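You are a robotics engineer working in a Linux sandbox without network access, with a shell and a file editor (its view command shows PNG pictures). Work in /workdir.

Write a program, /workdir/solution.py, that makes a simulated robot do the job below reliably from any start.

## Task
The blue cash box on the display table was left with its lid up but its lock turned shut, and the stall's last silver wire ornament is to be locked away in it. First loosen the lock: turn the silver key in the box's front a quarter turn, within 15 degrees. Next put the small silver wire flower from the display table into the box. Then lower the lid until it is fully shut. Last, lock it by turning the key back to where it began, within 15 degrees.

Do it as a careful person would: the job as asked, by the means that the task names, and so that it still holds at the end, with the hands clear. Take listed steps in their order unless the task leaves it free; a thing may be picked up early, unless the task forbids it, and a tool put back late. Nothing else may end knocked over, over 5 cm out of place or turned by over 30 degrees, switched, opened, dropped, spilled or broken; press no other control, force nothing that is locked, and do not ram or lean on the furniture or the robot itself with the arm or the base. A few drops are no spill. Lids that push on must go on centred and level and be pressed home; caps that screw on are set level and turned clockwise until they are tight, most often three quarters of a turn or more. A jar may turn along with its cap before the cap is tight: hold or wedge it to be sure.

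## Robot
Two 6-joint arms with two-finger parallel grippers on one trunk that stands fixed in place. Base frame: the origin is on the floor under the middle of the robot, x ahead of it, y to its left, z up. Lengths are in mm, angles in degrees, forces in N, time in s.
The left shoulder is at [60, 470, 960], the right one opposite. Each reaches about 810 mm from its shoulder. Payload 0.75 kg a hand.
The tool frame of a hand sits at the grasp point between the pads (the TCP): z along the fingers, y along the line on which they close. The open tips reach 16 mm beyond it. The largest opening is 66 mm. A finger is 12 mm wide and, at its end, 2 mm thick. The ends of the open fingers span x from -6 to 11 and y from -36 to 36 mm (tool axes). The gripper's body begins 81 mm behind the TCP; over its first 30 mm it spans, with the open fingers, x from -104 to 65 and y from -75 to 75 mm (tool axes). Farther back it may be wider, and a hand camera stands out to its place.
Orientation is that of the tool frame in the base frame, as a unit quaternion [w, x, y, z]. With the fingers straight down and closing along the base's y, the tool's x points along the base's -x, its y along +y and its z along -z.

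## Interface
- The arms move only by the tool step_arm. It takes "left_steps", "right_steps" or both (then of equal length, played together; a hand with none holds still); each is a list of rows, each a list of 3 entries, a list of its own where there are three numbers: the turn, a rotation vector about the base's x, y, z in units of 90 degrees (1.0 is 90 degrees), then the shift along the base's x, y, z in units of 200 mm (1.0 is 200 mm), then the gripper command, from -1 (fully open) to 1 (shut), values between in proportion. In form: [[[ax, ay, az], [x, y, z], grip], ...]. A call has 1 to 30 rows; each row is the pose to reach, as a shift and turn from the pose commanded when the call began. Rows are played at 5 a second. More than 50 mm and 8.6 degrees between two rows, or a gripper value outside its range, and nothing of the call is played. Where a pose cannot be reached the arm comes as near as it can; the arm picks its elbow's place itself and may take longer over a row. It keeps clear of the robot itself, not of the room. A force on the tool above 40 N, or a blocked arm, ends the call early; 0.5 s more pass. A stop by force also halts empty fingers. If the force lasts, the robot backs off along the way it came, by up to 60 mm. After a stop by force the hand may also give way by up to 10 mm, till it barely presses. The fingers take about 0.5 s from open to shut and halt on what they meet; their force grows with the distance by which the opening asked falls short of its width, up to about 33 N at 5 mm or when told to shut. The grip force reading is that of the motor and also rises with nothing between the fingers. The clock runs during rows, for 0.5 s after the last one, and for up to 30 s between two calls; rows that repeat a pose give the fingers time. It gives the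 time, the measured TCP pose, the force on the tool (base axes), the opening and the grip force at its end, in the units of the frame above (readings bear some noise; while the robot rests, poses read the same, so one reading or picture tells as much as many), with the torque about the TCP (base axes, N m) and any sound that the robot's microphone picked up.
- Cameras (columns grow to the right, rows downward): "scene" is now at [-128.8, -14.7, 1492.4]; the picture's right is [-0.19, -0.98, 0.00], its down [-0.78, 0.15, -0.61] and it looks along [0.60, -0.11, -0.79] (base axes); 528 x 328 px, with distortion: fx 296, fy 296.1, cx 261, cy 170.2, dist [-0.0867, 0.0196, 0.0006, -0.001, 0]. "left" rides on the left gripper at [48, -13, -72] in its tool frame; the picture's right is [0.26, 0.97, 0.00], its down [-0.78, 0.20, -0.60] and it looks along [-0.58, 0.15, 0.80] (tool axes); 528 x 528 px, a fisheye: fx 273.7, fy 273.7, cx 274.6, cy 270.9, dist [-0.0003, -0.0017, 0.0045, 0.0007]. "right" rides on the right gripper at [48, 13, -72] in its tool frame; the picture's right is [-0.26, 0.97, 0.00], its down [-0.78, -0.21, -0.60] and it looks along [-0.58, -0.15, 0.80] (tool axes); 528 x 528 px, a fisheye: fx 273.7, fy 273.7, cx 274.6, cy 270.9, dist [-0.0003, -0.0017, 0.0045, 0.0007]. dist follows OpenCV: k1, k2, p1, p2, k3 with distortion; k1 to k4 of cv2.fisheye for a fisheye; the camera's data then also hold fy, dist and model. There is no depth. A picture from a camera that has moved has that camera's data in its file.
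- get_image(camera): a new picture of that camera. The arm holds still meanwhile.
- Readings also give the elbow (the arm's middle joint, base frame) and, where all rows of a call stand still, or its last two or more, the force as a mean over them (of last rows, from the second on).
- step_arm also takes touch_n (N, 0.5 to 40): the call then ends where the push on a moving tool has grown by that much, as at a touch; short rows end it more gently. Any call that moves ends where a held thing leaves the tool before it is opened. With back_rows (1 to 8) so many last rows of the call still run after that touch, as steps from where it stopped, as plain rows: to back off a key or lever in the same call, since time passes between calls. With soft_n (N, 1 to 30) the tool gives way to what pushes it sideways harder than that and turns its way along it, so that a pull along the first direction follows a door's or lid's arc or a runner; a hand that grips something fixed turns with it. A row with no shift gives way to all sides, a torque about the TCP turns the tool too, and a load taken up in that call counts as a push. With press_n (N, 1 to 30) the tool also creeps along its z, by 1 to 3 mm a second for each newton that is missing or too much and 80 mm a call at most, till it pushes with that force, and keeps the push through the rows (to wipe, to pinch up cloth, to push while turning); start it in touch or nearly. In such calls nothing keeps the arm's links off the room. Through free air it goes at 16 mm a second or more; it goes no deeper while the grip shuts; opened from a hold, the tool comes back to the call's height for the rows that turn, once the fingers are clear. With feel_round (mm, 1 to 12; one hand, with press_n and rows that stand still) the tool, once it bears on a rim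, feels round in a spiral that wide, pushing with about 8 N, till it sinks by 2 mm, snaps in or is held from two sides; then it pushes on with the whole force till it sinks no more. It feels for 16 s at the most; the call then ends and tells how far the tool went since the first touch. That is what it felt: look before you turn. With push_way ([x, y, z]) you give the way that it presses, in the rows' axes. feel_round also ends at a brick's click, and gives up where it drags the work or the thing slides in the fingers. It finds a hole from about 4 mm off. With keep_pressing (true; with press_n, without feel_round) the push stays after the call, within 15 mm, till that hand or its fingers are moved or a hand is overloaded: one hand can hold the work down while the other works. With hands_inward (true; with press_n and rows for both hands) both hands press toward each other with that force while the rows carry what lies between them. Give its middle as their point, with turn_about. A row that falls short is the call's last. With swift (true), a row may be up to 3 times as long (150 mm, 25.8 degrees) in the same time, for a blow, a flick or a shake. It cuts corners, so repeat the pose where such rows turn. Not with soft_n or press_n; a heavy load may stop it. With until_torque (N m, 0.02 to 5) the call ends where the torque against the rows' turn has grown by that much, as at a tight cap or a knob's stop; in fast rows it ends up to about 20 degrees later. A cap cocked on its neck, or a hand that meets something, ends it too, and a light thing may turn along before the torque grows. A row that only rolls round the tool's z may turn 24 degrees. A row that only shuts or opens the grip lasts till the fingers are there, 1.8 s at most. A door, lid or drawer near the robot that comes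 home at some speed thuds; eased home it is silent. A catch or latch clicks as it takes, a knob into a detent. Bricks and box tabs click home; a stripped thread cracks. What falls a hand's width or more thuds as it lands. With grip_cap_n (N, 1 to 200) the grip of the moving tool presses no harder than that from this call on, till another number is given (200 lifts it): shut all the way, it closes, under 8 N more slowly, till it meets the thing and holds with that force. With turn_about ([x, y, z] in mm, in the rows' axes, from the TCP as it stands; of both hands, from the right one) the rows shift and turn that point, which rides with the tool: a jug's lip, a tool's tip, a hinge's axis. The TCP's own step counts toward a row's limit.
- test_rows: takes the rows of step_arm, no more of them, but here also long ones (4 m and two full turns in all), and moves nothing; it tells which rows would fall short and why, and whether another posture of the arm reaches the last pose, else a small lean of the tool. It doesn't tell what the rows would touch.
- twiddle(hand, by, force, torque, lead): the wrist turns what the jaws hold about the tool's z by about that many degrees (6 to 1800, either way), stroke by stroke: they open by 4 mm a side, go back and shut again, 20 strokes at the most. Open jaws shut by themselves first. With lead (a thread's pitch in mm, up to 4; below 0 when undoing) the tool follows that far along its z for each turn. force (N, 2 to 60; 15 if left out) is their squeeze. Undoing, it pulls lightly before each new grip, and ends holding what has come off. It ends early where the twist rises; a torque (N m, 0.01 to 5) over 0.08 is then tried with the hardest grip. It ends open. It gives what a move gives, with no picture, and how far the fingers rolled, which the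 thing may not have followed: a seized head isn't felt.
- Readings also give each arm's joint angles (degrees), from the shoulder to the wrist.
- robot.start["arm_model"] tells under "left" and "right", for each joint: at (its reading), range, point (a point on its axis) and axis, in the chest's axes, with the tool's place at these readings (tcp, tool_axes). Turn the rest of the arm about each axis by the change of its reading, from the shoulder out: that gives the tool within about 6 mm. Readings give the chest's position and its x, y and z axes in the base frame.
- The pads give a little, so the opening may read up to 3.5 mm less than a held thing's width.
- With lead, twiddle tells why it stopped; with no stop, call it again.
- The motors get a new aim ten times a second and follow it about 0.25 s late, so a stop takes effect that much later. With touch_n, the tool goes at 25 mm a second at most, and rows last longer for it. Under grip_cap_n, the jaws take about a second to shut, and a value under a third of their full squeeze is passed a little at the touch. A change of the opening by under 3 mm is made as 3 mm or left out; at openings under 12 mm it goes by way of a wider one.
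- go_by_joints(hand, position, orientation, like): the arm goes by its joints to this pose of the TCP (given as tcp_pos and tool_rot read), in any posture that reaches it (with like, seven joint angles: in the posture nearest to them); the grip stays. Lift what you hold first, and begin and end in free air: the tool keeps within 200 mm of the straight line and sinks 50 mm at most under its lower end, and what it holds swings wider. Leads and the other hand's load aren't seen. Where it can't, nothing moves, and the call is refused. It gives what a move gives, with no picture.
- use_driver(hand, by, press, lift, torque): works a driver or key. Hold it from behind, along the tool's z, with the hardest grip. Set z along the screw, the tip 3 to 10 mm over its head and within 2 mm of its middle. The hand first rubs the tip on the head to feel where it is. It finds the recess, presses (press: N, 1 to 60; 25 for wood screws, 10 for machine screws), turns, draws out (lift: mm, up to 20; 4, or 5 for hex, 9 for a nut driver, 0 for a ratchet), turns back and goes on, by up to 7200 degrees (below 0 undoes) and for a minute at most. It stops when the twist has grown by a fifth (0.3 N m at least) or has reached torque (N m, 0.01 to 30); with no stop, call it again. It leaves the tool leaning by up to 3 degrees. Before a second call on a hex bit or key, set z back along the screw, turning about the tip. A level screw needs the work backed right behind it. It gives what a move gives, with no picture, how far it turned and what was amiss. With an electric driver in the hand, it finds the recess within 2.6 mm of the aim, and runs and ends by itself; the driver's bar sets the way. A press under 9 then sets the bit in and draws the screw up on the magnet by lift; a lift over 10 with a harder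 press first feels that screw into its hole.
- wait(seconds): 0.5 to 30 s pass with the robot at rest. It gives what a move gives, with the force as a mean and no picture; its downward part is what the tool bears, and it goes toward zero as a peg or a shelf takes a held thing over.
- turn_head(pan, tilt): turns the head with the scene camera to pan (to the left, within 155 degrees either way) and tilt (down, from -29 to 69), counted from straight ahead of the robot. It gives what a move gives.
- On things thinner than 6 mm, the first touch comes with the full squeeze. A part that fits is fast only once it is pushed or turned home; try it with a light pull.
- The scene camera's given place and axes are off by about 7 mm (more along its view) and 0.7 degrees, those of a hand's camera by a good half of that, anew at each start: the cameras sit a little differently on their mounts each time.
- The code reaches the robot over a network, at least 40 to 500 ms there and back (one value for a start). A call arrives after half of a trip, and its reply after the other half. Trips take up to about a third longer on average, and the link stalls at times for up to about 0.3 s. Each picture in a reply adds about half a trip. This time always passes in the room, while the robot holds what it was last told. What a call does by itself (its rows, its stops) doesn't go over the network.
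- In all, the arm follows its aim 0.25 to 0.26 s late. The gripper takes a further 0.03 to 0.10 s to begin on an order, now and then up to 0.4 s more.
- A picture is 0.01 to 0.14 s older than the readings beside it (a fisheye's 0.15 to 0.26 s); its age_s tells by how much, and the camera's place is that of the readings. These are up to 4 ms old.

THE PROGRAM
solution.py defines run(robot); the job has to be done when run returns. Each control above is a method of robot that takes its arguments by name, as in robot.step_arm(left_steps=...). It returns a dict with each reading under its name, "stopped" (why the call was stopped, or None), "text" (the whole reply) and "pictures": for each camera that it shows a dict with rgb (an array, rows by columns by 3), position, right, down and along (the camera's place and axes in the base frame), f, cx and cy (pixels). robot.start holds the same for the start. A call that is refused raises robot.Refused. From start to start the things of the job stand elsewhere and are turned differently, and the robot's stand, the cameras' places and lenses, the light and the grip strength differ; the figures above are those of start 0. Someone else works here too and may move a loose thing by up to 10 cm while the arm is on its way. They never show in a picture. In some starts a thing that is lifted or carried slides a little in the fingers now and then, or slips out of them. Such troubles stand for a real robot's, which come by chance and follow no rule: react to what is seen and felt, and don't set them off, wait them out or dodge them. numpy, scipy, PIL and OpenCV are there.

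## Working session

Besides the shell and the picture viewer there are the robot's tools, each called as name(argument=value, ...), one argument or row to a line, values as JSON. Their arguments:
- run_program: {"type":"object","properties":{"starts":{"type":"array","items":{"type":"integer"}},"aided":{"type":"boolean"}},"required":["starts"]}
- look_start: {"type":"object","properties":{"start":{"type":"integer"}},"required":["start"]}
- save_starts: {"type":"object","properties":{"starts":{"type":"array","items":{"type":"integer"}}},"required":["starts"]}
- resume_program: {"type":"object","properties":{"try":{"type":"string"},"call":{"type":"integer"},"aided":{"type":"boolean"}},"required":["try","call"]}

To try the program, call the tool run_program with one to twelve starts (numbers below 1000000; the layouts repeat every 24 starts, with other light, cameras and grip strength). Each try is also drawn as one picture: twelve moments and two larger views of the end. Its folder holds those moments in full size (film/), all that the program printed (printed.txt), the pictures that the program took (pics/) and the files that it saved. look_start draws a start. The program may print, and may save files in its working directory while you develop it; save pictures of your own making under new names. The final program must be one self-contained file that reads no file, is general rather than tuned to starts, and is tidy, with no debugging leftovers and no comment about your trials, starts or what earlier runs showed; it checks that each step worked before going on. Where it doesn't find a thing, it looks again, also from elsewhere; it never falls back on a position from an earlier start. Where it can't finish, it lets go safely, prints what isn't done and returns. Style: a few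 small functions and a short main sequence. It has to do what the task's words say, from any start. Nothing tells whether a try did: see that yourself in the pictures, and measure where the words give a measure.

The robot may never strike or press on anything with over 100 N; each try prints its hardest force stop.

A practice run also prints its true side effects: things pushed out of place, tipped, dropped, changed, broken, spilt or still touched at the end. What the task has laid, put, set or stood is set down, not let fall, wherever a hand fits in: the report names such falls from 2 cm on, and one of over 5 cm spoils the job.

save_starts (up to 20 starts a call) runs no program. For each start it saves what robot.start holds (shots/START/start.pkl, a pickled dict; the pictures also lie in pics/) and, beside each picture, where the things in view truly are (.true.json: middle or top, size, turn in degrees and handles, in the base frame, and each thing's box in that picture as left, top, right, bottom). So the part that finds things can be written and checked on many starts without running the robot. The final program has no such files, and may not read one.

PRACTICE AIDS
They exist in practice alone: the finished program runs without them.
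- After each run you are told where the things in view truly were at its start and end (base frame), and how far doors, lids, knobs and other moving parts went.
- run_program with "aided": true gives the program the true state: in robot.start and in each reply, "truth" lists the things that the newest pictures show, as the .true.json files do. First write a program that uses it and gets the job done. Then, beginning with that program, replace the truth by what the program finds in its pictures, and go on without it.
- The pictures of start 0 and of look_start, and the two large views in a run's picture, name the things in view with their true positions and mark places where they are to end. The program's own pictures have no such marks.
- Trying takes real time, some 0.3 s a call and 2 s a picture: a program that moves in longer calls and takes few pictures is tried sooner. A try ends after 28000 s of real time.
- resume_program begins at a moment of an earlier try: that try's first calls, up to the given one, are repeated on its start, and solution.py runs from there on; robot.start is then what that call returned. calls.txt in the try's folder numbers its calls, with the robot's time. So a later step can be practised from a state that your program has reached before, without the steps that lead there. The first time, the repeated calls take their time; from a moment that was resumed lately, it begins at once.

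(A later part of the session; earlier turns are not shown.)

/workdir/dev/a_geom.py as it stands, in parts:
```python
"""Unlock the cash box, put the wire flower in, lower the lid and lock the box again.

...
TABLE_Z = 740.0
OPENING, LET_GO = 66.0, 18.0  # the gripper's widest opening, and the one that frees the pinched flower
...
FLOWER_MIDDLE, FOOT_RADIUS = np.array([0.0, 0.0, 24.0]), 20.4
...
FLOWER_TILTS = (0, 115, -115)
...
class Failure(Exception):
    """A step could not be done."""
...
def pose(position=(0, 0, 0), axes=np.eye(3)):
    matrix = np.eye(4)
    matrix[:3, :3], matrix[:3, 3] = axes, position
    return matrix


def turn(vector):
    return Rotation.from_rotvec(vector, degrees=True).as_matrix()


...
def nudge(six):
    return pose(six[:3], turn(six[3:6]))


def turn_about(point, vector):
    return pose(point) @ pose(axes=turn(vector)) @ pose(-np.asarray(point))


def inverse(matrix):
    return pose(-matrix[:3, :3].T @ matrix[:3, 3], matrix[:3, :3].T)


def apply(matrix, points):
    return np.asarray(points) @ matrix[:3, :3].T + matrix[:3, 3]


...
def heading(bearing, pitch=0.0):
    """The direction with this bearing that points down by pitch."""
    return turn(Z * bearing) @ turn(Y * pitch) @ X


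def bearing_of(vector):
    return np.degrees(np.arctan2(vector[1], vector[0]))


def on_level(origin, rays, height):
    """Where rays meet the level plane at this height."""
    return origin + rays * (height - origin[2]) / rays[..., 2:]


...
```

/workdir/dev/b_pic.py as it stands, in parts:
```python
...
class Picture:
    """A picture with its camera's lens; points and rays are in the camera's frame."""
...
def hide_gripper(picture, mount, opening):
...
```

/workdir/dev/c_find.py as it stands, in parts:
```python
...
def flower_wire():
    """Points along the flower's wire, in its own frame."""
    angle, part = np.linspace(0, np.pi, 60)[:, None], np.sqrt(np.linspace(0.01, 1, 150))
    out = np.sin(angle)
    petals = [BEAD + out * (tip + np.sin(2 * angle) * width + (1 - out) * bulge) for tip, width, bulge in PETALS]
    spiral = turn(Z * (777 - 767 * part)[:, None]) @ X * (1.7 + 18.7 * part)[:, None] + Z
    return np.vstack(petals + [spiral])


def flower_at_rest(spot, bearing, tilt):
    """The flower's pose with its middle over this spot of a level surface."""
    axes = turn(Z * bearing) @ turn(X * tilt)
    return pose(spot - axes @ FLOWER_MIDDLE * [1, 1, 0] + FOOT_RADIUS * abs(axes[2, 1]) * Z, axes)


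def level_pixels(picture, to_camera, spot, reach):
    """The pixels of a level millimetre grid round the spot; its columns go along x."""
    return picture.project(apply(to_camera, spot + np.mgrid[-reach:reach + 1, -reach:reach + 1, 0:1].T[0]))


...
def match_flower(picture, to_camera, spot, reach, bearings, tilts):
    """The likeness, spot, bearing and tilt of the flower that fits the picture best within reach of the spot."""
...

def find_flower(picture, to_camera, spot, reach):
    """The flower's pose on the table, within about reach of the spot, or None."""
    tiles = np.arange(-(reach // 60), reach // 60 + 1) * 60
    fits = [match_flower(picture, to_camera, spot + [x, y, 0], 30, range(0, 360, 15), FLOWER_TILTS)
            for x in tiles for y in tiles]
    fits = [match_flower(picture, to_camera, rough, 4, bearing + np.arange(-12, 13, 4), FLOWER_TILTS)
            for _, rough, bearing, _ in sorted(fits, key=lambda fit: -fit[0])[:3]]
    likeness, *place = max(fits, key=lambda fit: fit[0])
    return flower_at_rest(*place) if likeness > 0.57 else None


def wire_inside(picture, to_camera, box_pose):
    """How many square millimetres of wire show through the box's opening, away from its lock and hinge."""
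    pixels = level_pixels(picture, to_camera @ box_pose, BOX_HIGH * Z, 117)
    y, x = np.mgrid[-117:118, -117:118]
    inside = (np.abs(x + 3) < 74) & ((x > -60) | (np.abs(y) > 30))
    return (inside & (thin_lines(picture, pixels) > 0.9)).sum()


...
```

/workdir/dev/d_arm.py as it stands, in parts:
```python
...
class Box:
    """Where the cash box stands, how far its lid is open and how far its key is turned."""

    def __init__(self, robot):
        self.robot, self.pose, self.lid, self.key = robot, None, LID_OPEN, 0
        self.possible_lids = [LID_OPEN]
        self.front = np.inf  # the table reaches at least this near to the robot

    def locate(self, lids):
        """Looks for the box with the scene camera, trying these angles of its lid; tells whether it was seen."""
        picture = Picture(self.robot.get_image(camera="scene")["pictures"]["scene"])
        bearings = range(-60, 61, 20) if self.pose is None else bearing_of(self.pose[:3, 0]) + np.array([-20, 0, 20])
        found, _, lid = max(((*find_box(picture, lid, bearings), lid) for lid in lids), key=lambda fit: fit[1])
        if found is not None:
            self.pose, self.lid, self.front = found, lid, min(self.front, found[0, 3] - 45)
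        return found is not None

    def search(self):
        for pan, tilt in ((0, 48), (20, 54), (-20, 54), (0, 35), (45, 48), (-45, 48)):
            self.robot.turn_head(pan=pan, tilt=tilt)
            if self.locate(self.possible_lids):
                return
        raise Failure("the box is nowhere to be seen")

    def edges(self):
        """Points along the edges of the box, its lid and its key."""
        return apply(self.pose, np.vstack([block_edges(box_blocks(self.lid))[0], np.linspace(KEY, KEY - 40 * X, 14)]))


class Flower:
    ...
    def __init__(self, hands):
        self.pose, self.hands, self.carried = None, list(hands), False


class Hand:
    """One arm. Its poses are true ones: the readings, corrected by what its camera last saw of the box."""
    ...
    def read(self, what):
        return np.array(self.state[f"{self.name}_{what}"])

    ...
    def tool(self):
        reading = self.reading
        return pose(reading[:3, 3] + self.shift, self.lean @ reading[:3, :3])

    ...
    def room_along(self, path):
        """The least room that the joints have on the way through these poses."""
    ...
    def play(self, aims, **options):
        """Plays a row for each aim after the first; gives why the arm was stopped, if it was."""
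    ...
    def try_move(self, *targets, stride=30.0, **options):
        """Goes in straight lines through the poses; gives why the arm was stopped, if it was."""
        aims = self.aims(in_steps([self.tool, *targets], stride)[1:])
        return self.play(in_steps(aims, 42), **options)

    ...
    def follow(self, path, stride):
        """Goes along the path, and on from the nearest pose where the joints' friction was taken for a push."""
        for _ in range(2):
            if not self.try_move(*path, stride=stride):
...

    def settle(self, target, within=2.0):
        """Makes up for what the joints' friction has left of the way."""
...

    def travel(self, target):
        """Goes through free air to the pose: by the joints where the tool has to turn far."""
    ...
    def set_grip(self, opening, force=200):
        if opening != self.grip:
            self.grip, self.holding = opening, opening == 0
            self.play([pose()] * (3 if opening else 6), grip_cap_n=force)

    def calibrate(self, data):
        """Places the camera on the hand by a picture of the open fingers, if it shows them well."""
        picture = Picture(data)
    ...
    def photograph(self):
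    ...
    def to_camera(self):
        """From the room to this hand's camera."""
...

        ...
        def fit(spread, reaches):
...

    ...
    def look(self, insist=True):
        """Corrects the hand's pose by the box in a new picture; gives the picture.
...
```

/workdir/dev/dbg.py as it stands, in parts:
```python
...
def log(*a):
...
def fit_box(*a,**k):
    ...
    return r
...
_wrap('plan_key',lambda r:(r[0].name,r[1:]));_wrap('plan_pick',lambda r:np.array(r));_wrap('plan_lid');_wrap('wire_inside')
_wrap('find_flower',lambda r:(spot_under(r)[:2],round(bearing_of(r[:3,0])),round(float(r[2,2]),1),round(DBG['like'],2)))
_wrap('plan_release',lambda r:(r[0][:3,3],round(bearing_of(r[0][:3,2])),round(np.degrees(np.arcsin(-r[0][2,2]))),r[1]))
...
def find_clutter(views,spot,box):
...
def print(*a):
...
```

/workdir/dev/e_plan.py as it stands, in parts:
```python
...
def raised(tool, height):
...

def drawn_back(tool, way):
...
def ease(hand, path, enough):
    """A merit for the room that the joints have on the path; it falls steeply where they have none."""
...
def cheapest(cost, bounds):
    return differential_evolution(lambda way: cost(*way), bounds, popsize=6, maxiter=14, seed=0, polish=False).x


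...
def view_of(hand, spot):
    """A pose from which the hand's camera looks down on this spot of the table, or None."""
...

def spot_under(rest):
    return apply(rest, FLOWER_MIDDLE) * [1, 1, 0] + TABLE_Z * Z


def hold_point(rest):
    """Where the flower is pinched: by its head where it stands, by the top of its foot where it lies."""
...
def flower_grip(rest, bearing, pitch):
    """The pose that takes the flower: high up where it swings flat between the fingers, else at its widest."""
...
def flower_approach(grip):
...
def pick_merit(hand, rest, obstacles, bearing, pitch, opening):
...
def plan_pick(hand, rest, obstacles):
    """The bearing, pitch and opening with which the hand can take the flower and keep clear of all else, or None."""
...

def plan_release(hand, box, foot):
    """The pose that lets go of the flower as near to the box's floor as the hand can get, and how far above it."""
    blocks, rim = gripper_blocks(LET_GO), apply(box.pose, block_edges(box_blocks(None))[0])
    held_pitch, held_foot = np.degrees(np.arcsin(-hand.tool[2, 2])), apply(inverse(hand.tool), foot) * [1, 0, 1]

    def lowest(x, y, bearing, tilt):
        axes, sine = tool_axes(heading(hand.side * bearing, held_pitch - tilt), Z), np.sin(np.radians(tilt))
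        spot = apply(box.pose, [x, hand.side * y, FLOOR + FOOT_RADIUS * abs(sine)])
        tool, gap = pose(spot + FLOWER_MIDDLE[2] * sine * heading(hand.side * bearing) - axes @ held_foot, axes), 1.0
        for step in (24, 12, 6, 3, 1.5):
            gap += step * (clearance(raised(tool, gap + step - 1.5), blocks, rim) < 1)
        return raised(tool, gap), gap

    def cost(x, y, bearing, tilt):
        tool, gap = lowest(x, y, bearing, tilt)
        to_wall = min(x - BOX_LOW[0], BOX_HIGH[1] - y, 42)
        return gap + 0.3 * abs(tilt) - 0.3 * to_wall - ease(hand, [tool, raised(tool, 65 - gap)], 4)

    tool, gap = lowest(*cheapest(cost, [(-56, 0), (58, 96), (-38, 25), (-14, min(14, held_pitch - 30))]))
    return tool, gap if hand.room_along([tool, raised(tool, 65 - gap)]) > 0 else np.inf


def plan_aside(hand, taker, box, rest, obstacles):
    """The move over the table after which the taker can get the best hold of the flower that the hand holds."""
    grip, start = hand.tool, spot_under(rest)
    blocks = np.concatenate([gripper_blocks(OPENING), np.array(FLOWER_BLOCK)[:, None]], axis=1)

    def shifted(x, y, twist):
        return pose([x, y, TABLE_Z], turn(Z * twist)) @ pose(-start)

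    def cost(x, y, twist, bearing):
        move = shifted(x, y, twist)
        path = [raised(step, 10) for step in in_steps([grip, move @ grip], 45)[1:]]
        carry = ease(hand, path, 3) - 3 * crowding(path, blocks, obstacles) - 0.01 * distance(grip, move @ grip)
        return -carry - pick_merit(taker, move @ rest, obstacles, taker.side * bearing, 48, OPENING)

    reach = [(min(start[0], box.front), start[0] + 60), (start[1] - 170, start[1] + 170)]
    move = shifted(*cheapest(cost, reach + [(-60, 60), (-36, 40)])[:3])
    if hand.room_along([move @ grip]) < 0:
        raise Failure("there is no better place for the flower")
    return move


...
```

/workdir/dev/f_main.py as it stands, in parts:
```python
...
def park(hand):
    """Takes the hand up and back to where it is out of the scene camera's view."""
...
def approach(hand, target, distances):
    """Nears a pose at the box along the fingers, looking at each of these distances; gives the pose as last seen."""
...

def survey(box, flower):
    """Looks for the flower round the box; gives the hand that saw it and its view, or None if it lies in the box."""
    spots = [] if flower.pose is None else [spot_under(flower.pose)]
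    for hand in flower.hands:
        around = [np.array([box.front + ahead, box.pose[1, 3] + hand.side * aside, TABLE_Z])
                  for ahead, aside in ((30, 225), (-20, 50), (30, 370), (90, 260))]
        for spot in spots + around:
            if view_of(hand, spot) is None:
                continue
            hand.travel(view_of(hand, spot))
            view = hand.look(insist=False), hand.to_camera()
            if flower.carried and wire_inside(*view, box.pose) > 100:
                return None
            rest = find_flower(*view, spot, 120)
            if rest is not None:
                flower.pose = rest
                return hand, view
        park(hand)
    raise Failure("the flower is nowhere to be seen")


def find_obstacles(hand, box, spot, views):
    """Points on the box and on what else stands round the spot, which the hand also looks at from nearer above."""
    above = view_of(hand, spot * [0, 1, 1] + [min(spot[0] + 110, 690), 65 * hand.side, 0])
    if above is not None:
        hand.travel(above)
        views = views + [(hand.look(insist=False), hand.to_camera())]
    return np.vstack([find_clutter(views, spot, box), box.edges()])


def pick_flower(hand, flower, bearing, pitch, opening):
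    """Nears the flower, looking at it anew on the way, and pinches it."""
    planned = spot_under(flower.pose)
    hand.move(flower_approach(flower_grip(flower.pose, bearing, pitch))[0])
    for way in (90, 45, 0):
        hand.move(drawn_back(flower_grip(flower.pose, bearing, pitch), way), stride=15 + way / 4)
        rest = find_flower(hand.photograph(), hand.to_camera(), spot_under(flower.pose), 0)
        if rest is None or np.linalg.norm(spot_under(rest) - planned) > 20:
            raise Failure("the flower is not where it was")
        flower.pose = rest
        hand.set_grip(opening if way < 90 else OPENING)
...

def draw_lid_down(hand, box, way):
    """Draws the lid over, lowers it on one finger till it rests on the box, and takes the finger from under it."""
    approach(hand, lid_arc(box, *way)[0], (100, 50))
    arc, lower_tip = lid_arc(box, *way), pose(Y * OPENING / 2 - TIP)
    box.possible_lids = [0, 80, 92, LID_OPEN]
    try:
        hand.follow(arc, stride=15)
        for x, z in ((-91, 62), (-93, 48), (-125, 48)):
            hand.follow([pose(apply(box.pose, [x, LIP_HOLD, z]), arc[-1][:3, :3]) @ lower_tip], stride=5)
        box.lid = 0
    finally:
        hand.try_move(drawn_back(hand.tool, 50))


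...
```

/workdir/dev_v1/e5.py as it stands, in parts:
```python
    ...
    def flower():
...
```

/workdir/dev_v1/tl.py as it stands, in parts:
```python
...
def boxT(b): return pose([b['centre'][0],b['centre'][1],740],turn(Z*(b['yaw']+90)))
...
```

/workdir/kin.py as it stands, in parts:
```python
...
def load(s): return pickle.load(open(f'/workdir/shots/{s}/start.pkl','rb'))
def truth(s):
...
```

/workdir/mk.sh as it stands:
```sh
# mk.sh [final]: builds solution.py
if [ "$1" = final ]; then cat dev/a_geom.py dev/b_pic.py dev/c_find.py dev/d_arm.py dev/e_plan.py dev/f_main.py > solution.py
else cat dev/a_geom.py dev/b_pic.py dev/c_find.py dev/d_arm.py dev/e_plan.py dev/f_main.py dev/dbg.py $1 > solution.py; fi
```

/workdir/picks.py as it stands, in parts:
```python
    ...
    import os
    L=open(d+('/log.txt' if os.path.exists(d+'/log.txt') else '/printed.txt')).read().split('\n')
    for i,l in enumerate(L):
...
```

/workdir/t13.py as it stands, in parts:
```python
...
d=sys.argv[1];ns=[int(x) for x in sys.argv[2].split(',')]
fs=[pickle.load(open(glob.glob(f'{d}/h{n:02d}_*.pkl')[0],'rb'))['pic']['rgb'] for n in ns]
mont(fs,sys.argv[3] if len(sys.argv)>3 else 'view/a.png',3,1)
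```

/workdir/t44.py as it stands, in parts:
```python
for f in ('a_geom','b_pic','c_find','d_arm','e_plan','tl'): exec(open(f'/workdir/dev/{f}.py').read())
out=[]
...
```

View /workdir/view/a.png

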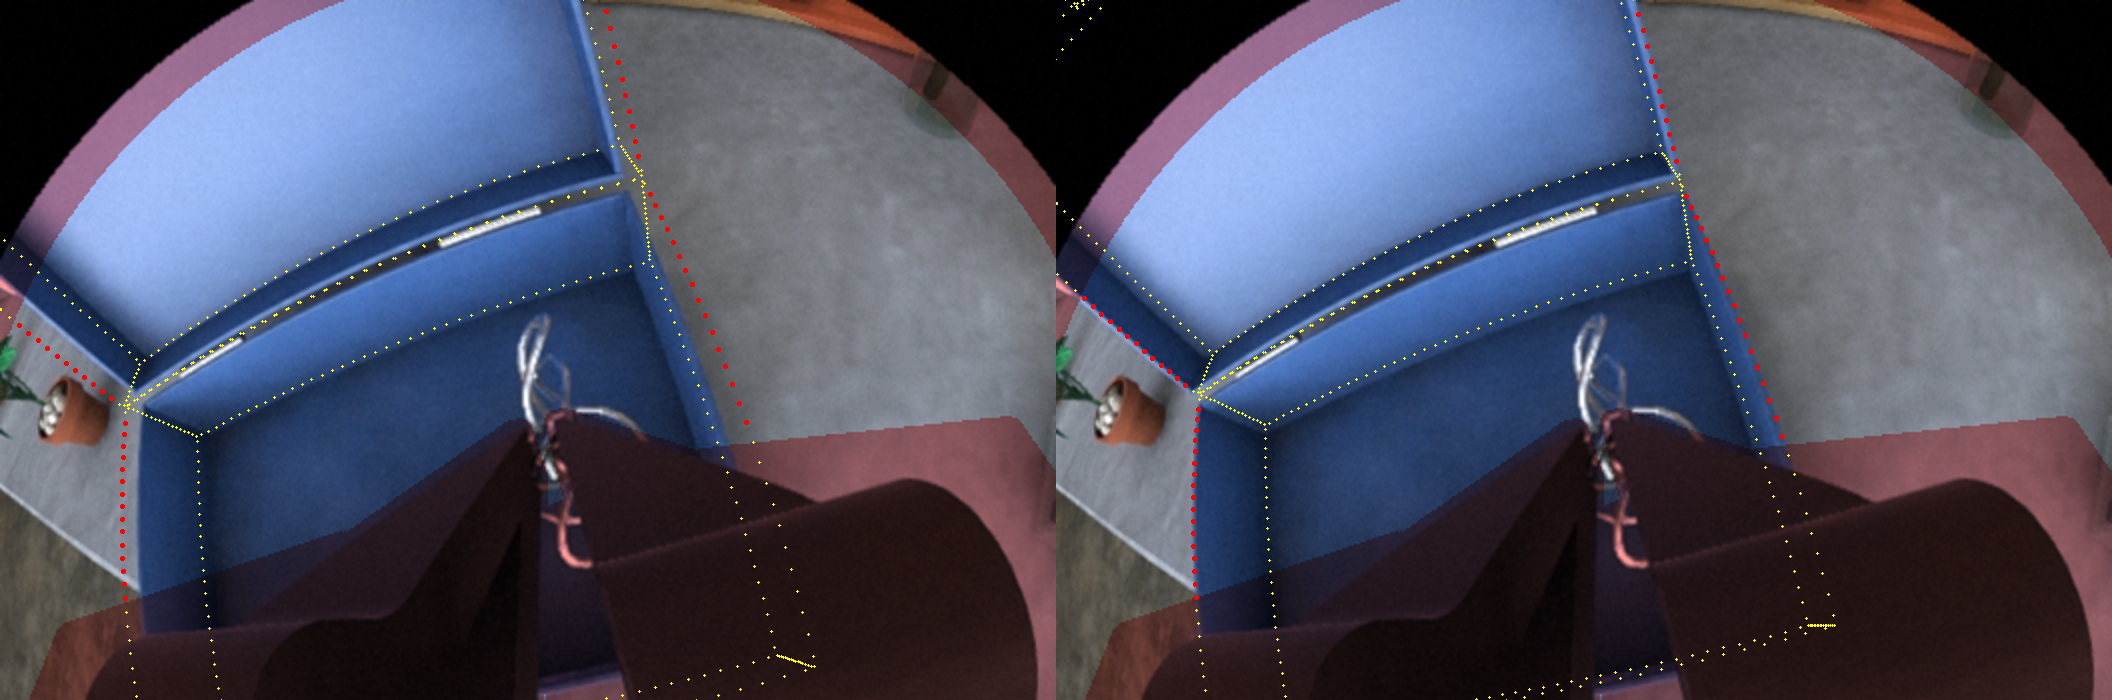

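```bash
cd /workdir && sed 's/np\.\(float64\|int64\)//g; s/array//g' runs/017_start1/log.txt | sed -n '36,100p' | cut -c1-200
```

```text
  [28.9] l step_arm  box-rel [-153.2   -3.    61.1] q [ 62.  43.  94. -69.  53.  36.] w 29.9 0.0 F [  8. -14. -10.] M [-0.3  0.2 -0.3]  
  [30.3] l step_arm  box-rel [-180.2   -1.3  173.8] q [ 66.  28.  96. -60.  61.  22.] w 29.9 0.1 F [-1.  3. -8.] M [-0.3  0.  -0.3]  
  [32.3] l go_by_joints  box-rel [-261.7  233.6  302.7] q [ 38. -14. 108.  -0.  87.  38.] w 29.9 0.0 F [ 10. -10.   4.] M [-0.2 -0.4  0. ]  
  [33.5] l step_arm {'grip_cap_n': 200} box-rel [-262.8  234.4  303.1] q [ 38. -14. 108.   0.  87.  38.] w 65.8 0.2 F [11. -8.  5.] M [ 0.1 -0.1  0. ]  
  locate True (([577.2, 107.9, 740. ]), (9.9)) 105.0
  [38.3] r go_by_joints  box-rel [-166.8 -223.9  192.2] q [  48.   18.   97.  -32.   42. -122.] w 66.1 0.1 F [-11. -12.   0.] M [-0.2  0.2 -0.3]  
  photo 5
    TRUTH {'ox key': [89.9], 'flower': [[526.0, -170.0, 762.0], 5.0, 0], 'sh box': [[570.0, 123.0, 768.0], -80.0, 0], 'ox lid': [105.0], ' roses': [[585.0, 409.0, 813.0], -90.0, 0]}
    fit [ 6.3  8.6 -4.6 -0.9  2.3 -5.9] 133 0.86
    fit [ 6.5  8.6 -4.7 -0.9  2.2 -5.9] 134 0.86
  > find_flower (([ 530.2, -186.1]), 0, 1.0, 0.77) (2.4s)
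  [42.4] r step_arm  box-rel [-110.5 -361.5  201.6] q [  28.   15.  101.  -15.   33. -146.] w 66.1 0.1 F [-14.  -7.  -0.] M [-0.2  0.3 -0.1]  
  photo 6
    TRUTH {'ox key': [89.9], 'flower': [[526.0, -170.0, 762.0], 5.0, 0], 'sh box': [[570.0, 123.0, 768.0], -80.0, 0], 'ox lid': [105.0], ' roses': [[538.0, -250.0, 814.0], -90.0, 0]}
    fit [-4.3 -4.6 -2.  -0.5 -0.3 -1.7] 107 0.74
    fit [-4.5 -4.6 -2.1 -0.5 -0.2 -1.7] 107 0.74
  clutter 1714 3
  > plan_pick [-26.   48.   53.6] (2.4s)
  [47.2] r step_arm  box-rel [-151.8 -243.9  192.9] q [ 51.  30.  81. -41.  68. -81.] w 66.1 0.0 F [-11. -14.   0.] M [ 0.2 -0.   0.1]  
  [48.6] r step_arm  box-rel [-153.  -244.7  104.2] q [ 51.  38.  86. -45.  58. -71.] w 66.1 0.1 F [2. 4. 5.] M [-0.3  0.1 -0.2]  
  photo 7
    TRUTH {'ox key': [89.9], 'flower': [[526.0, -170.0, 762.0], 5.0, 0], 'sh box': [[570.0, 123.0, 768.0], -80.0, 0], 'ox lid': [105.0], ' roses': [[585.0, 409.0, 813.0], -90.0, 0]}
  > find_flower (([ 526.2, -187.1]), 4, 1.0, 0.79) (0.1s)
  [49.9] r step_arm  box-rel [-132.7 -259.9   69.4] q [ 48.  42.  85. -47.  53. -70.] w 66.1 0.0 F [-12. -12.   5.] M [-0.2  0.1 -0.2]  
  photo 8
    TRUTH {'ox key': [89.9], 'flower': [[526.0, -170.0, 762.0], 5.0, 0], 'sh box': [[570.0, 123.0, 768.0], -80.0, 0], 'ox lid': [105.0], ' roses': [[585.0, 409.0, 813.0], -90.0, 0]}
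  > find_flower (([ 526.2, -188.1]), 4, 1.0, 0.86) (0.1s)
  [51.2] r step_arm {'grip_cap_n': 200} box-rel [-131.4 -259.5   68.9] q [ 48.  42.  84. -47.  53. -70.] w 53.9 0.1 F [-10.  -9.   5.] M [-0.3  0.1 -0.3]  
  [52.4] r step_arm  box-rel [-109.6 -280.3   36.6] q [ 44.  47.  82. -50.  49. -70.] w 53.9 0.0 F [-13. -11.   6.] M [-0.2  0.1 -0.3]  
  photo 9
    TRUTH {'ox key': [89.9], 'flower': [[526.0, -170.0, 762.0], 5.0, 0], 'sh box': [[570.0, 123.0, 768.0], -80.0, 0], 'ox lid': [105.0], ' roses': [[538.0, -250.0, 814.0], -90.0, 0]}
  > find_flower (([ 525.2, -188.1]), 4, 1.0, 0.79) (0.1s)
  [53.4] r step_arm  box-rel [-106.6 -278.3   36.6] q [ 44.  48.  81. -49.  50. -71.] w 53.9 0.1 F [-13. -14.   4.] M [ 0.3 -0.1  0.2]  
  [57.4] r step_arm {'grip_cap_n': 12} box-rel [-106.6 -276.7   36.8] q [ 44.  48.  81. -48.  50. -71.] w 7.8 11.4 F [-8. -8.  4.] M [ 0.3 -0.2  0.2]  
  > plan_release (([553.3,  27.4, 781.2]), 27, 49, (1.0)) (1.6s)
  [60.6] r step_arm  box-rel [-105.1 -274.5  109.5] q [ 44.  40.  80. -44.  56. -79.] w 7.8 11.3 F [-2. -2. -9.] M [ 0.2 -0.2  0.2]  
  [63.6] r step_arm  box-rel [-55.3 -83.1 123.9] q [  49.   53.   53.  -21.   38. -137.] w 7.8 10.8 F [-17. -22.   1.] M [ 0.2 -0.2  0.1]  
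  photo 10
    TRUTH {'ox key': [89.9], 'flower': [[537.0, 33.0, 847.0], 30.0, 2], 'sh box': [[570.0, 123.0, 768.0], -80.0, 0], 'ox lid': [105.0], ' roses': [[585.0, 409.0, 813.0], -90.0, 0]}
    fit [-4.   7.8  3.5 -0.3  1.   1.7] 77 0.92
    fit [-4.   7.9  3.7 -0.3  1.   1.8] 75 0.89
  [64.6] r step_arm  box-rel [-56.7 -81.1 125.9] q [  50.   54.   50.  -20.   41. -140.] w 7.8 11.4 F [-19. -22.   2.] M [ 0.3 -0.1  0. ]  
  [65.6] r step_arm  box-rel [-38.3 -75.6 104.1] q [  50.   61.   39.  -19.   44. -143.] w 7.8 11.3 F [-22. -25.   1.] M [ 0.2 -0.2  0.1]  
  photo 11
    TRUTH {'ox key': [89.9], 'flower': [[550.0, 50.0, 832.0], 32.0, 1], 'sh box': [[570.0, 123.0, 768.0], -80.0, 0], 'ox lid': [105.0], ' roses': [[585.0, 409.0, 813.0], -90.0, 0]}
    fit [-1.1  0.  -0.4  1.   1.4  0.5] 62 0.83
    fit [-1.1 -1.1 -1.4  0.6  1.4  0.5] 63 0.84
  [66.7] r step_arm  box-rel [-36.6 -74.8 104.7] q [  50.   64.   34.  -18.   48. -144.] w 7.8 11.3 F [-22. -27.   1.] M [ 0.2 -0.2  0.1]  
  [68.5] r step_arm  box-rel [-39.1 -76.1  41.8] q [  50.   69.   36.  -21.   42. -140.] w 7.8 11.3 F [-20. -24.   8.] M [-0.2  0.3 -0.1]  
  [69.3] r step_arm  box-rel [-37.9 -74.5  42.1] q [  50.   69.   36.  -21.   41. -140.] w 7.8 10.9 F [-4. -3.  5.] M [-0.3  0.2 -0.1]  
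  photo 12
    TRUTH {'ox key': [89.9], 'flower': [[551.0, 51.0, 771.0], 31.0, 2], 'sh box': [[570.0, 123.0, 768.0], -80.0, 0], 'ox lid': [105.0], ' roses': [[585.0, 409.0, 813.0], -90.0, 0]}
  [70.4] r step_arm {'grip_cap_n': 200} box-rel [-38.1 -74.6  41.6] q [  50.   69.   36.  -20.   41. -140.] w 20.0 0.1 F [-13. -15.   4.] M [ 0.  -0.1 -0. ]  
  [72.2] r step_arm  box-rel [-35.4 -74.1 104.8] q [  50.   65.   31.  -18.   49. -145.] w 20.0 0.1 F [22. 28. -5.] M [-0.2  0.3 -0.1]  
  [72.8] r step_arm {'grip_cap_n': 200} box-rel [-35.1 -74.2 105. ] q [  50.   65.   32.  -18.   49. -145.] w 20.0 0.1 F [15. 17.  0.] M [-0.2  0.2 -0.1] stopped in row 1 (right hand): the force on th
  photo 13
    TRUTH {'ox key': [89.9], 'flower': [[552.0, 47.0, 764.0], 32.0, 0], 'sh box': [[570.0, 123.0, 768.0], -80.0, 0], 'ox lid': [105.0], ' roses': [[585.0, 409.0, 813.0], -90.0, 0]}
    fit [-1.4  0.8  3.  -0.1  0.2  0.5] 64 0.84
    fit [-1.3  0.8  3.  -0.1  0.2  0.5] 64 0.84
  > wire_inside 596 (0.0s)
  [75.1] r step_arm  box-rel [-188.9  -46.1  196.6] q [  63.   35.   69.  -29.   49. -125.] w 66.1 0.0 F [11. 20. -1.] M [0.4 0.  0.2]  ['stops so far: 1, the hardest at 40 N']
  [77.9] r go_by_joints  box-rel [-360.  -348.3  303.2] q [ 38. -14. 108.  -0.  87.  37.] w 66.1 0.2 F [10.  9.  3.] M [ 0.2 -0.4  0. ]  ['stops so far: 1, the hardest at 40 N']
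  locate True (([577., 108., 740.]), (9.9)) 105.0
  > plan_lid ((13, 102, -30, 48), -5) (0.3s)
  [82.0] l go_by_joints  box-rel [ 78.4 134.2 261.5] q [ 21.  26.  73.  -1.  40. -42.] w 65.8 0.1 F [-19.   7.  -3.] M [0.2 0.4 0. ]  ['stops so far: 1, the hardest at 40 N']
```

```bash
cd /workdir && python3 - <<'EOF'
s=open('dev/c_find.py').read()
a=s.index('def find_flower(');b=s.index('def wire_inside(')
s=s[:a]+'''def find_flower(picture, to_camera, spot, reach, rises=(0,)):
    """The flower's pose within about reach of the spot, or None; its size decides between these rises of the table."""
    tiles, eye = np.arange(-(reach // 60), reach // 60 + 1) * 60, inverse(to_camera)[:3, 3] - FLOWER_MIDDLE
    fits = [match_flower(picture, to_camera, spot + [x, y, 0], 30, range(0, 360, 15), FLOWER_TILTS)
            for x in tiles for y in tiles]
    fits = [match_flower(picture, to_camera, on_level(eye, rough - eye, rough[2] + rise), 4,
                         bearing + np.arange(-12, 13, 4), FLOWER_TILTS)
            for _, rough, bearing, _ in sorted(fits, key=lambda fit: -fit[0])[:3] for rise in rises]
    likeness, *place = max(fits, key=lambda fit: fit[0])
    return flower_at_rest(*place) if likeness > 0.57 else None


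'''+s[b:]
s=s.replace('''def level_pixels(''','''def spot_under(rest):
    return np.append(apply(rest, FLOWER_MIDDLE)[:2], rest[2, 3] - FOOT_RADIUS * abs(rest[2, 1]))


def level_pixels(''')
open('dev/c_find.py','w').write(s)
s=open('dev/e_plan.py').read()
s=s.replace('''def spot_under(rest):
    return apply(rest, FLOWER_MIDDLE) * [1, 1, 0] + TABLE_Z * Z


''','')
open('dev/e_plan.py','w').write(s)
EOF
cat > t45.py <<'EOF'
for f in ('a_geom','b_pic','c_find','d_arm','e_plan','tl'): exec(open(f'/workdir/dev/{f}.py').read())
import re
for d in sorted(glob.glob('runs/017*'))+sorted(glob.glob('runs/016*')):
    L=open(d+('/log.txt' if '017' in d else '/printed.txt')).read().split('\n')
    for i,l in enumerate(L):
        if "'grip_cap_n': 12" in l:
            ph=[int(x.split()[1]) for x in L[:i] if x.startswith('  photo')][-3:]
            line=d[5:]
            for n in ph:
                h=pickle.load(open(glob.glob(f'{d}/h{n:02d}_*')[0],'rb'))
                p=Picture(h['pic']);hide_gripper(p,h['mount'],h['opening']);tc=inverse(h['tool']@h['mount'])
                spot=(h['tool']@pose(Z*(90,45,0)[ph.index(n)]))[:3,3]*[1,1,0]+740*Z+5*heading(bearing_of(h['tool'][:3,2]))
                r=find_flower(p,tc,spot,0,range(-20,21,2))
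                line+=' | '+('None' if r is None else f"{spot_under(r).round()}")
            # hold height from the carry photo
            nx=[int(x.split()[1]) for x in L[i:] if x.startswith('  photo')][:1]
            h2=pickle.load(open(glob.glob(f'{d}/h{nx[0]:02d}_*')[0],'rb'))
            f=[t for t in h2['truth'] if 'wire' in t['name']]
            if f and f[0]['centre'][2]>800:
                p=Picture(h2['pic']);hide_gripper(p,h2['mount'],h2['opening'])
                tcf=lambda six:inverse(h2['tool']@nudge(six)@h2['mount'])@h2['box']
                six,c,s=fit_box(p,tcf,105,np.repeat((14.,5.),3),(30,18,10,6,3,2))
                tz=(h2['tool']@nudge(six))[2,3]
                gz=float(re.search(r'box-rel \[(.*?)\]',l).group(1).split()[2])+740
                line+=f"  => level by carry {gz-(tz-(f[0]['centre'][2]-22)):.0f} ({c},{s:.2f})"
            print(line,flush=True)
EOF
python3 t45.py
```

```text
017_start1 | [ 527. -187.  738.] | [ 528. -189.  734.] | [ 526. -188.  734.]  => level by carry 743 (76,0.90)
017_start48 | [ 580. -188.  724.] | [ 582. -188.  722.] | [ 583. -188.  724.]  => level by carry 726 (58,0.98)
017_start52 | [ 567. -175.  740.] | [ 570. -182.  730.] | [ 566. -179.  738.]  => level by carry 742 (60,0.95)
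017_start71 | [ 621. -105.  732.] | [ 618. -107.  738.] | [ 618. -106.  734.]
017_start71 | [ 621. -117.  734.] | [ 619. -117.  738.] | [ 618. -117.  738.]
017_start71 | [ 616. -113.  738.] | [ 616. -112.  738.] | [ 614. -113.  738.]
017_start71 | [ 617. -109.  738.] | [ 617. -108.  736.] | [ 615. -108.  738.]
017_start71 | [ 630. -107.  738.] | [ 630. -106.  734.] | [ 630. -106.  734.]
017_start71 | [ 632. -114.  742.] | [ 633. -114.  736.] | [ 632. -114.  736.]
017_start71 | [ 635. -115.  738.] | [ 635. -115.  736.] | [ 635. -114.  734.]
016_start48 | [ 526. -147.  738.] | [ 524. -146.  740.] | [ 523. -144.  738.]
016_start48 | [ 544. -153.  738.] | [ 544. -152.  738.] | [ 542. -152.  740.]  => level by carry 741 (55,0.92)
016_start50 | [ 574. -138.  736.] | [ 575. -140.  736.] | [ 575. -139.  738.]  => level by carry 740 (70,0.86)
016_start51 | [ 553. -158.  732.] | [ 552. -159.  734.] | [ 551. -157.  734.]  => level by carry 740 (55,0.90)
016_start52 | [ 562. -187.  742.] | [ 549. -183.  754.] | [ 566. -191.  726.]
016_start52 | [ 594. -214.  722.] | [ 598. -218.  720.] | [ 594. -216.  728.]  => level by carry 731 (64,1.00)
016_start53 | [616. -52. 734.] | [618. -51. 732.] | [623. -53. 736.]
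016_start53 | [635. -61. 732.] | [636. -62. 736.] | [635. -62. 736.]  => level by carry 737 (74,0.82)
016_start54 | [ 612. -180.  734.] | [ 614. -177.  740.] | [ 611. -178.  742.]
016_start55 | [591. -89. 736.] | [591. -88. 732.] | [590. -91. 738.]  => level by carry 739 (79,0.94)
016_start56 | [ 553. -172.  736.] | [ 552. -173.  736.] | [ 549. -169.  742.]  => level by carry 745 (80,0.94)
016_start57 | [576. -93. 736.] | [574. -93. 738.] | [572. -93. 738.]
016_start58 | [ 617. -142.  738.] | [ 615. -141.  740.] | [ 616. -140.  736.]  => level by carry 743 (83,0.98)
016_start60 | [ 537. -141.  730.] | [ 540. -141.  732.] | [ 538. -139.  734.]  => level by carry 737 (58,0.97)
016_start71 | [ 624. -106.  740.] | [ 624. -106.  738.] | [ 621. -107.  740.]
016_start71 | [ 629. -105.  738.] | [ 626. -106.  742.] | [ 627. -105.  740.]Traceback (most recent call last):
  File "/workdir/t45.py", line 17, in <module>
    h2=pickle.load(open(glob.glob(f'{d}/h{nx[0]:02d}_*')[0],'rb'))
                                          ~~^^^
IndexError: list index out of range
```

```bash
cd /workdir && python3 - <<'EOF'
s=open('dev/c_find.py').read()
s=s.replace("    return np.vstack(petals + [spiral])\n","    return 0.975 * np.vstack(petals + [spiral])\n")
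open('dev/c_find.py','w').write(s)

s=open('dev/d_arm.py').read()
s=s.replace('''        if opening != self.grip:
            self.grip, self.holding = opening, opening == 0
            self.play([pose()] * (3 if opening else 6), grip_cap_n=force)
''','''        if opening != self.grip:
            self.grip, self.holding = opening, opening == 0
            for _ in range(3):
                if not self.play([pose()] * (3 if opening else 6), grip_cap_n=force):
                    break
''')
s=s.replace('''        self.pose, self.hands, self.carried = None, list(hands), False
''','''        self.pose, self.hands, self.handed_over, self.carried = None, hands, False, False
''')
open('dev/d_arm.py','w').write(s)

s=open('dev/e_plan.py').read()
s=s.replace("popsize=6, maxiter=14","popsize=8, maxiter=24")
s=s.replace("def plan_release(hand, box, foot):","def plan_release(hand, box, grip, rest):")
s=s.replace('''    held_pitch, held_foot = np.degrees(np.arcsin(-hand.tool[2, 2])), apply(inverse(hand.tool), foot) * [1, 0, 1]
''','''    foot = np.append(hold_point(rest)[:2], spot_under(rest)[2])
    held_pitch, held_foot = np.degrees(np.arcsin(-grip[2, 2])), apply(inverse(grip), foot) * [1, 0, 1]
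''')
s=s.replace("- ease(hand, [tool, raised(tool, 65 - gap)], 4)","- 1.5 * ease(hand, [tool, raised(tool, 65 - gap)], 7)")
s=s.replace("(-14, min(14, held_pitch - 30))","(-14, min(22, held_pitch - 30))")
s=s.replace("(-38, 25)","(-42, 25)")
s=s.replace('''def plan_aside(hand, taker, box, rest, obstacles):
    """The move over the table after which the taker can get the best hold of the flower that the hand holds."""
    grip, start = hand.tool, spot_under(rest)
''','''def plan_aside(hand, taker, box, grip, rest, obstacles):
    """The move of the held flower over the table after which the taker can get the best hold of it, or None."""
    start = spot_under(rest)
''')
s=s.replace("return pose([x, y, TABLE_Z], turn(Z * twist)) @ pose(-start)","return pose([x, y, start[2]], turn(Z * twist)) @ pose(-start)")
s=s.replace('''    if hand.room_along([move @ grip]) < 0:
        raise Failure("there is no better place for the flower")
    return move
''','''    return move if hand.room_along([move @ grip]) > 0 and plan_pick(taker, move @ rest, obstacles) else None
''')
open('dev/e_plan.py','w').write(s)
EOF
cat > t46.py <<'EOF'
for f in ('a_geom','b_pic','c_find','d_arm','e_plan','tl'): exec(open(f'/workdir/dev/{f}.py').read())
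from kin import load,truth
np.set_printoptions(precision=0)
class R: pass
for s in range(int(sys.argv[1]),24,2):
    rs=np.random.RandomState(s)
    r=R();r.start=load(s);T=truth(s)
    B=boxT(T['cash box'])@pose(-3*X);line='';edge=B[0,3]-(100 if s!=23 else 101)
    F=np.array([*T['wire flower']['centre'][:2],740.])
    for k in range(3):
        while 1:
            a=rs.uniform(0,360);b=pose(heading(a)*rs.uniform(40,100))@B@pose(axes=turn(Z*rs.uniform(-12,12)))
            fl=apply(inverse(b),F)
            if apply(b,[[-85,125,0],[-85,-125,0]])[:,0].min()>(465 if s!=23 else 515) and (abs(fl[0])>115 or abs(fl[1])>155): break
        if k==0: b=B
        box=Box(r);box.pose=b;box.front=min(B[0,3],b[0,3])-45
        L,Rr=Hand(r,'left',box),Hand(r,'right',box)
        rest=flower_at_rest(F,T['wire flower']['yaw'],0);ob=box.edges()
        w=plan_pick(Rr,rest,ob);grip=flower_grip(rest,*w[:2])
        rl,gap=plan_release(Rr,box,grip,rest)
        line+=f" | {b[0,3]:.0f},{b[1,3]:.0f},{bearing_of(b[:3,0]):.0f} gap{gap:.0f} r{Rr.room_along([rl,raised(rl,65-gap)]):.0f}"
        if gap>18:
            rest=flower_at_rest(F,w[0],0)
            m=plan_aside(Rr,L,box,grip,rest,ob)
            if m is None: line+=' NOASIDE'
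            else:
                r2=m@rest;w2=plan_pick(L,r2,ob);g2=flower_grip(r2,*w2[:2])
                line+=f" -> {spot_under(r2)[:2]} m{pick_merit(L,r2,ob,*w2):.0f} gap{plan_release(L,box,g2,r2)[1]:.0f}"
    print(s,F[:2],line,flush=True)
EOF
(python3 t46.py 0 > /tmp/a0.txt 2>&1 &  python3 t46.py 1 > /tmp/a1.txt 2>&1; wait); sort -n /tmp/a0.txt /tmp/a1.txt
```

```text
                                                                                  ~~~~~~~~~~~~~^^^^^^^^^^^^^^^^^^^^^^^^
               ~~~~~~^^^^^^^^^^^^^^^^^^^^^^^^
    line+=f" | {b[0,3]:.0f},{b[1,3]:.0f},{bearing_of(b[:3,0]):.0f} gap{gap:.0f} r{Rr.room_along([rl,raised(rl,65-gap)]):.0f}"
    raise LinAlgError("SVD did not converge")
    u, s, vh = gufunc(a, signature=signature)
  File "/workdir/t46.py", line 21, in <module>
  File "<string>", line 131, in room_along
  File "<string>", line 30, in solve
  File "<string>", line 78, in turn_between
  File "scipy/spatial/transform/_rotation.pyx", line 1159, in scipy.spatial.transform._rotation.Rotation.from_matrix
  r = _umath_linalg.det(a, signature=signature)
numpy/linalg/_linalg.py:2431: RuntimeWarning: invalid value encountered in det
0 [ 524. -147.]  | 588,56,30 gap1 r8 | 609,-8,37 gap1 r9 | 646,110,21 gap14 r3
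<string>:35: RuntimeWarning: invalid value encountered in matmul
<string>:35: RuntimeWarning: invalid value encountered in matmul
<string>:35: RuntimeWarning: invalid value encountered in multiply
<string>:35: RuntimeWarning: invalid value encountered in multiply
Traceback (most recent call last):
numpy.linalg.LinAlgError: SVD did not converge
1 [ 526. -170.]  | 566,123,10 gap2 r8 | 592,212,-1 gapinf r-inf -> [526. -72.] m4 gap1 | 599,164,17 gapinf r-inf -> [523. -76.] m3 gap1
2 [ 587. -133.]  | 583,94,20 gap1 r7 | 630,147,12 gapinf r-inf -> [538. -53.] m-2 gap1 | 609,57,20 gap1 r7
3 [ 533. -164.]  | 579,59,24 gap1 r9 | 659,47,34 gap8 r3 | 615,7,14 gap1 r8
4 [ 554. -190.]  | 579,73,10 gap1 r7 | 561,-6,3 gap1 r16 | 619,67,4 gap1 r7
6 [ 594. -158.]  | 575,86,15 gap1 r7 | 620,98,17 gap6 r6 | 664,81,13 gap10 r5
8 [ 569. -119.]  | 583,94,20 gap1 r7 | 631,89,16 gap6 r6 | 631,117,17 gap10 r4
10 [ 524. -152.]  | 583,94,20 gap1 r7 | 611,175,12 gapinf r-inf -> [526. -71.] m4 gap1 | 652,137,31 gapinf r-inf -> [526. -59.] m4 gap1
12 [ 527. -147.]  | 591,108,34 gap7 r6 | 625,84,45 gap13 r4 | 628,152,37 gapinf r-inf -> [528. -70.] m4 gap1
14 [ 564. -121.]  | 583,94,20 gap1 r7 | 599,181,16 gapinf r-inf -> [538. -63.] m4 gap1 | 607,187,17 gapinf r-inf -> [540. -63.] m4 gap1
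16 [530. -74.]  | 565,146,12 gap4 r7 | 624,164,5 gapinf r-inf -> [528. -72.] m4 gap1 | 634,120,2 gap12 r6
18 [ 597. -115.]  | 583,94,20 gap1 r7 | 660,108,28 gapinf r-inf -> [538. -61.] m4 gap1 | 580,53,11 gap1 r12
20 [ 539. -134.]  | 583,126,30 gap6 r5 | 653,104,22 gapinf r-inf -> [540. -57.] m4 gap1 | 619,69,30 gap2 r7
22 [592. -64.]  | 583,144,20 gap12 r5 | 615,105,16 gap14 r5 | 599,106,21 gap13 r7
```

```bash
cd /workdir && sed -i 's/raised(rl,65-gap)/raised(rl,65-min(gap,65))/' t46.py && python3 t46.py 1 2>&1 | tail -12; python3 - <<'EOF'
s=open('dev/f_main.py').read()
a=s.index('def survey(');b=s.index('def draw_lid_down(')
s=s[:a]+'''def survey(box, flower):
    """Looks for the flower round the box; gives the hand that saw it and its view, or None if it lies in the box."""
    last_seen = [] if flower.pose is None else [spot_under(flower.pose)[:2]]
    for hand in flower.hands:
        around = [[box.front + ahead, box.pose[1, 3] + hand.side * aside]
                  for ahead, aside in ((30, 225), (-20, 50), (30, 370), (90, 260))]
        for spot in (np.append(place, TABLE_Z) for place in last_seen + around):
            if view_of(hand, spot) is None:
                continue
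            hand.travel(view_of(hand, spot))
            view = hand.look(insist=False), hand.to_camera()
            if flower.carried and wire_inside(*view, box.pose) > 100:
                return None
            rest = find_flower(*view, spot, 120)
            if rest is not None:
                flower.pose = rest
                return hand, view
        park(hand)
    raise Failure("the flower is nowhere to be seen")


def find_obstacles(hand, box, spot, views):
    """Points on the box and on what else stands round the spot, which the hand also looks at from right above."""
    above = view_of(hand, spot * [0, 1, 1] + [min(spot[0] + 110, 690), 65 * hand.side, 0])
    if above is not None:
        hand.travel(above)
        views = views + [(hand.photograph(), hand.to_camera())]
    return np.vstack([find_clutter(views, spot, box), box.edges()])


def pick_flower(hand, flower, bearing, pitch, opening):
    """Nears the flower, looking at it anew on the way, and pinches it."""
    hand.move(flower_approach(flower_grip(flower.pose, bearing, pitch))[0])
    for way in (90, 45, 0):
        hand.move(drawn_back(flower_grip(flower.pose, bearing, pitch), way), stride=15 + way / 4)
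        spot = spot_under(flower.pose)
        rest = find_flower(hand.photograph(), hand.to_camera(), spot, 0, range(-12, 13, 3))
        if rest is None or np.linalg.norm(spot_under(rest) - spot) > 15 + way / 4:
            raise Failure("the flower is not where it was")
        flower.pose = rest
        hand.set_grip(opening if way < 90 else OPENING)
        hand.settle(drawn_back(flower_grip(rest, bearing, pitch), way), within=2 + way / 15)
    hand.set_grip(0, force=12)
    flat = bearing + (90 if hand.opening > 20 else 0)
    flower.pose = turn_about(hold_point(rest), Z * (flat - bearing_of(rest[:3, 0]))) @ rest


def set_inside(hand, release, gap):
    """Carries the flower over the box's rim and down to its floor; takes it back if that cannot be done."""
    grip = hand.tool
    try:
        hand.move(raised(grip, 72), stride=15)
        above = approach(hand, raised(release, 65 - gap), (30, 0))
    except Failure:
        if hand.holding:
            hand.move(raised(grip, 80), raised(grip, 2), stride=15)
        raise
    hand.follow([raised(above, gap - 65)], stride=12)


def carry_flower(hand, other, box, flower, obstacles):
    """Takes the held flower into the box, or else along the table to where a hand can get a better hold of it."""
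    grip = hand.tool
    release, gap = plan_release(hand, box, grip, flower.pose)
    taker = other if gap > 18 and not flower.handed_over else hand
    move = plan_aside(hand, taker, box, grip, flower.pose, obstacles) if taker is other or hand.opening > 20 else None
    if move is not None:
        hand.move(raised(grip, 10), raised(move @ grip, 10), move @ grip, stride=15)
        flower.pose = move @ flower.pose
        if taker is other:
            flower.hands, flower.handed_over = [other, hand], True
    elif gap < 42:
        flower.carried = True
        set_inside(hand, release, gap)
    else:
        raise Failure("the inside of the box is out of reach")


def stow_flower(box, flower):
    scene = Picture(box.robot.get_image(camera="scene")["pictures"]["scene"])
    seen = survey(box, flower)
    if seen is None:
        return
    hand, view = seen
    other = next(other for other in flower.hands if other is not hand)
    obstacles = find_obstacles(hand, box, spot_under(flower.pose), [view, (scene, inverse(scene.place))])
    way = plan_pick(hand, flower.pose, obstacles)
    if way is None:
        flower.hands = [other, hand]
        raise Failure(f"the flower is out of the {hand.name} hand's reach")
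    try:
        pick_flower(hand, flower, *way)
        carry_flower(hand, other, box, flower, obstacles)
    finally:
        hand.set_grip(min(OPENING, max(LET_GO, hand.opening + 12)))
        hand.try_move(raised(hand.tool, 45), raised(drawn_back(hand.tool, 50), 65), stride=18)
    hand.set_grip(OPENING)
    if not flower.carried or wire_inside(hand.look(insist=False), hand.to_camera(), box.pose) < 100:
        raise Failure("the flower is not in the box yet")


'''+s[b:]
open('dev/f_main.py','w').write(s)
s=open('dev/dbg.py').read()
s=s.replace("(spot_under(r)[:2],","(spot_under(r),")
open('dev/dbg.py','w').write(s)
EOF
sh mk.sh && python3 -c "import solution"
```

```text
1 [ 526. -170.]  | 566,123,10 gap2 r8 | 592,212,-1 gapinf r-inf -> [526. -72.] m4 gap1 | 599,164,17 gapinf r-inf -> [523. -76.] m3 gap1
3 [ 533. -164.]  | 579,59,24 gap1 r9 | 659,47,34 gap8 r3 | 615,7,14 gap1 r8
5 [620. -60.]  | 583,144,20 gap14 r4 | 600,185,26 gapinf r-inf -> [556. -42.] m4 gap1 | 678,122,13 gapinf r-1 -> [539. -48.] m2 gap1
7 [588. -95.]  | 583,94,20 gap1 r7 | 603,161,17 gapinf r-inf -> [540. -62.] m3 gap1 | 619,171,18 gapinf r-inf -> [553. -51.] m4 gap1
9 [559. -94.]  | 590,102,18 gap1 r7 | 623,138,11 gapinf r-inf -> [545. -63.] m2 gap1 | 630,89,23 gap8 r7
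11 [ 527. -146.]  | 583,94,20 gap1 r7 | 652,100,31 gap14 r2 | 633,26,11 gap1 r8
13 [ 557. -111.]  | 583,144,20 gap8 r7 | 668,177,17 gapinf r-inf -> [540. -59.] m3 gap1 | 645,148,31 gapinf r-inf -> [540. -54.] m4 gap1
15 [ 542. -121.]  | 583,94,20 gap1 r7 | 583,189,14 gapinf r-inf -> [539. -62.] m4 gap1 | 595,142,9 gap8 r6
17 [ 528. -153.]  | 583,94,20 gap1 r7 | 644,24,9 gap1 r7 | 661,122,15 gapinf r-inf -> [528. -70.] m4 gap1
19 [569. -99.]  | 579,154,24 gap10 r6 | 618,199,14 gapinf r-inf -> [535. -64.] m4 gap1 | 661,125,27 gapinf r-inf -> [546. -43.] m3 gap1
21 [552. -86.]  | 571,108,14 gap1 r7 | 623,115,3 gap8 r7 | 605,146,14 gap13 r5
23 [ 609. -102.]  | 638,95,33 gapinf r-inf NOASIDE | 682,57,35 gapinf r-inf -> [594.  -8.] m-11 gap1 | 728,83,23 gapinf r-inf -> [594.  -4.] m-7 gap1
```

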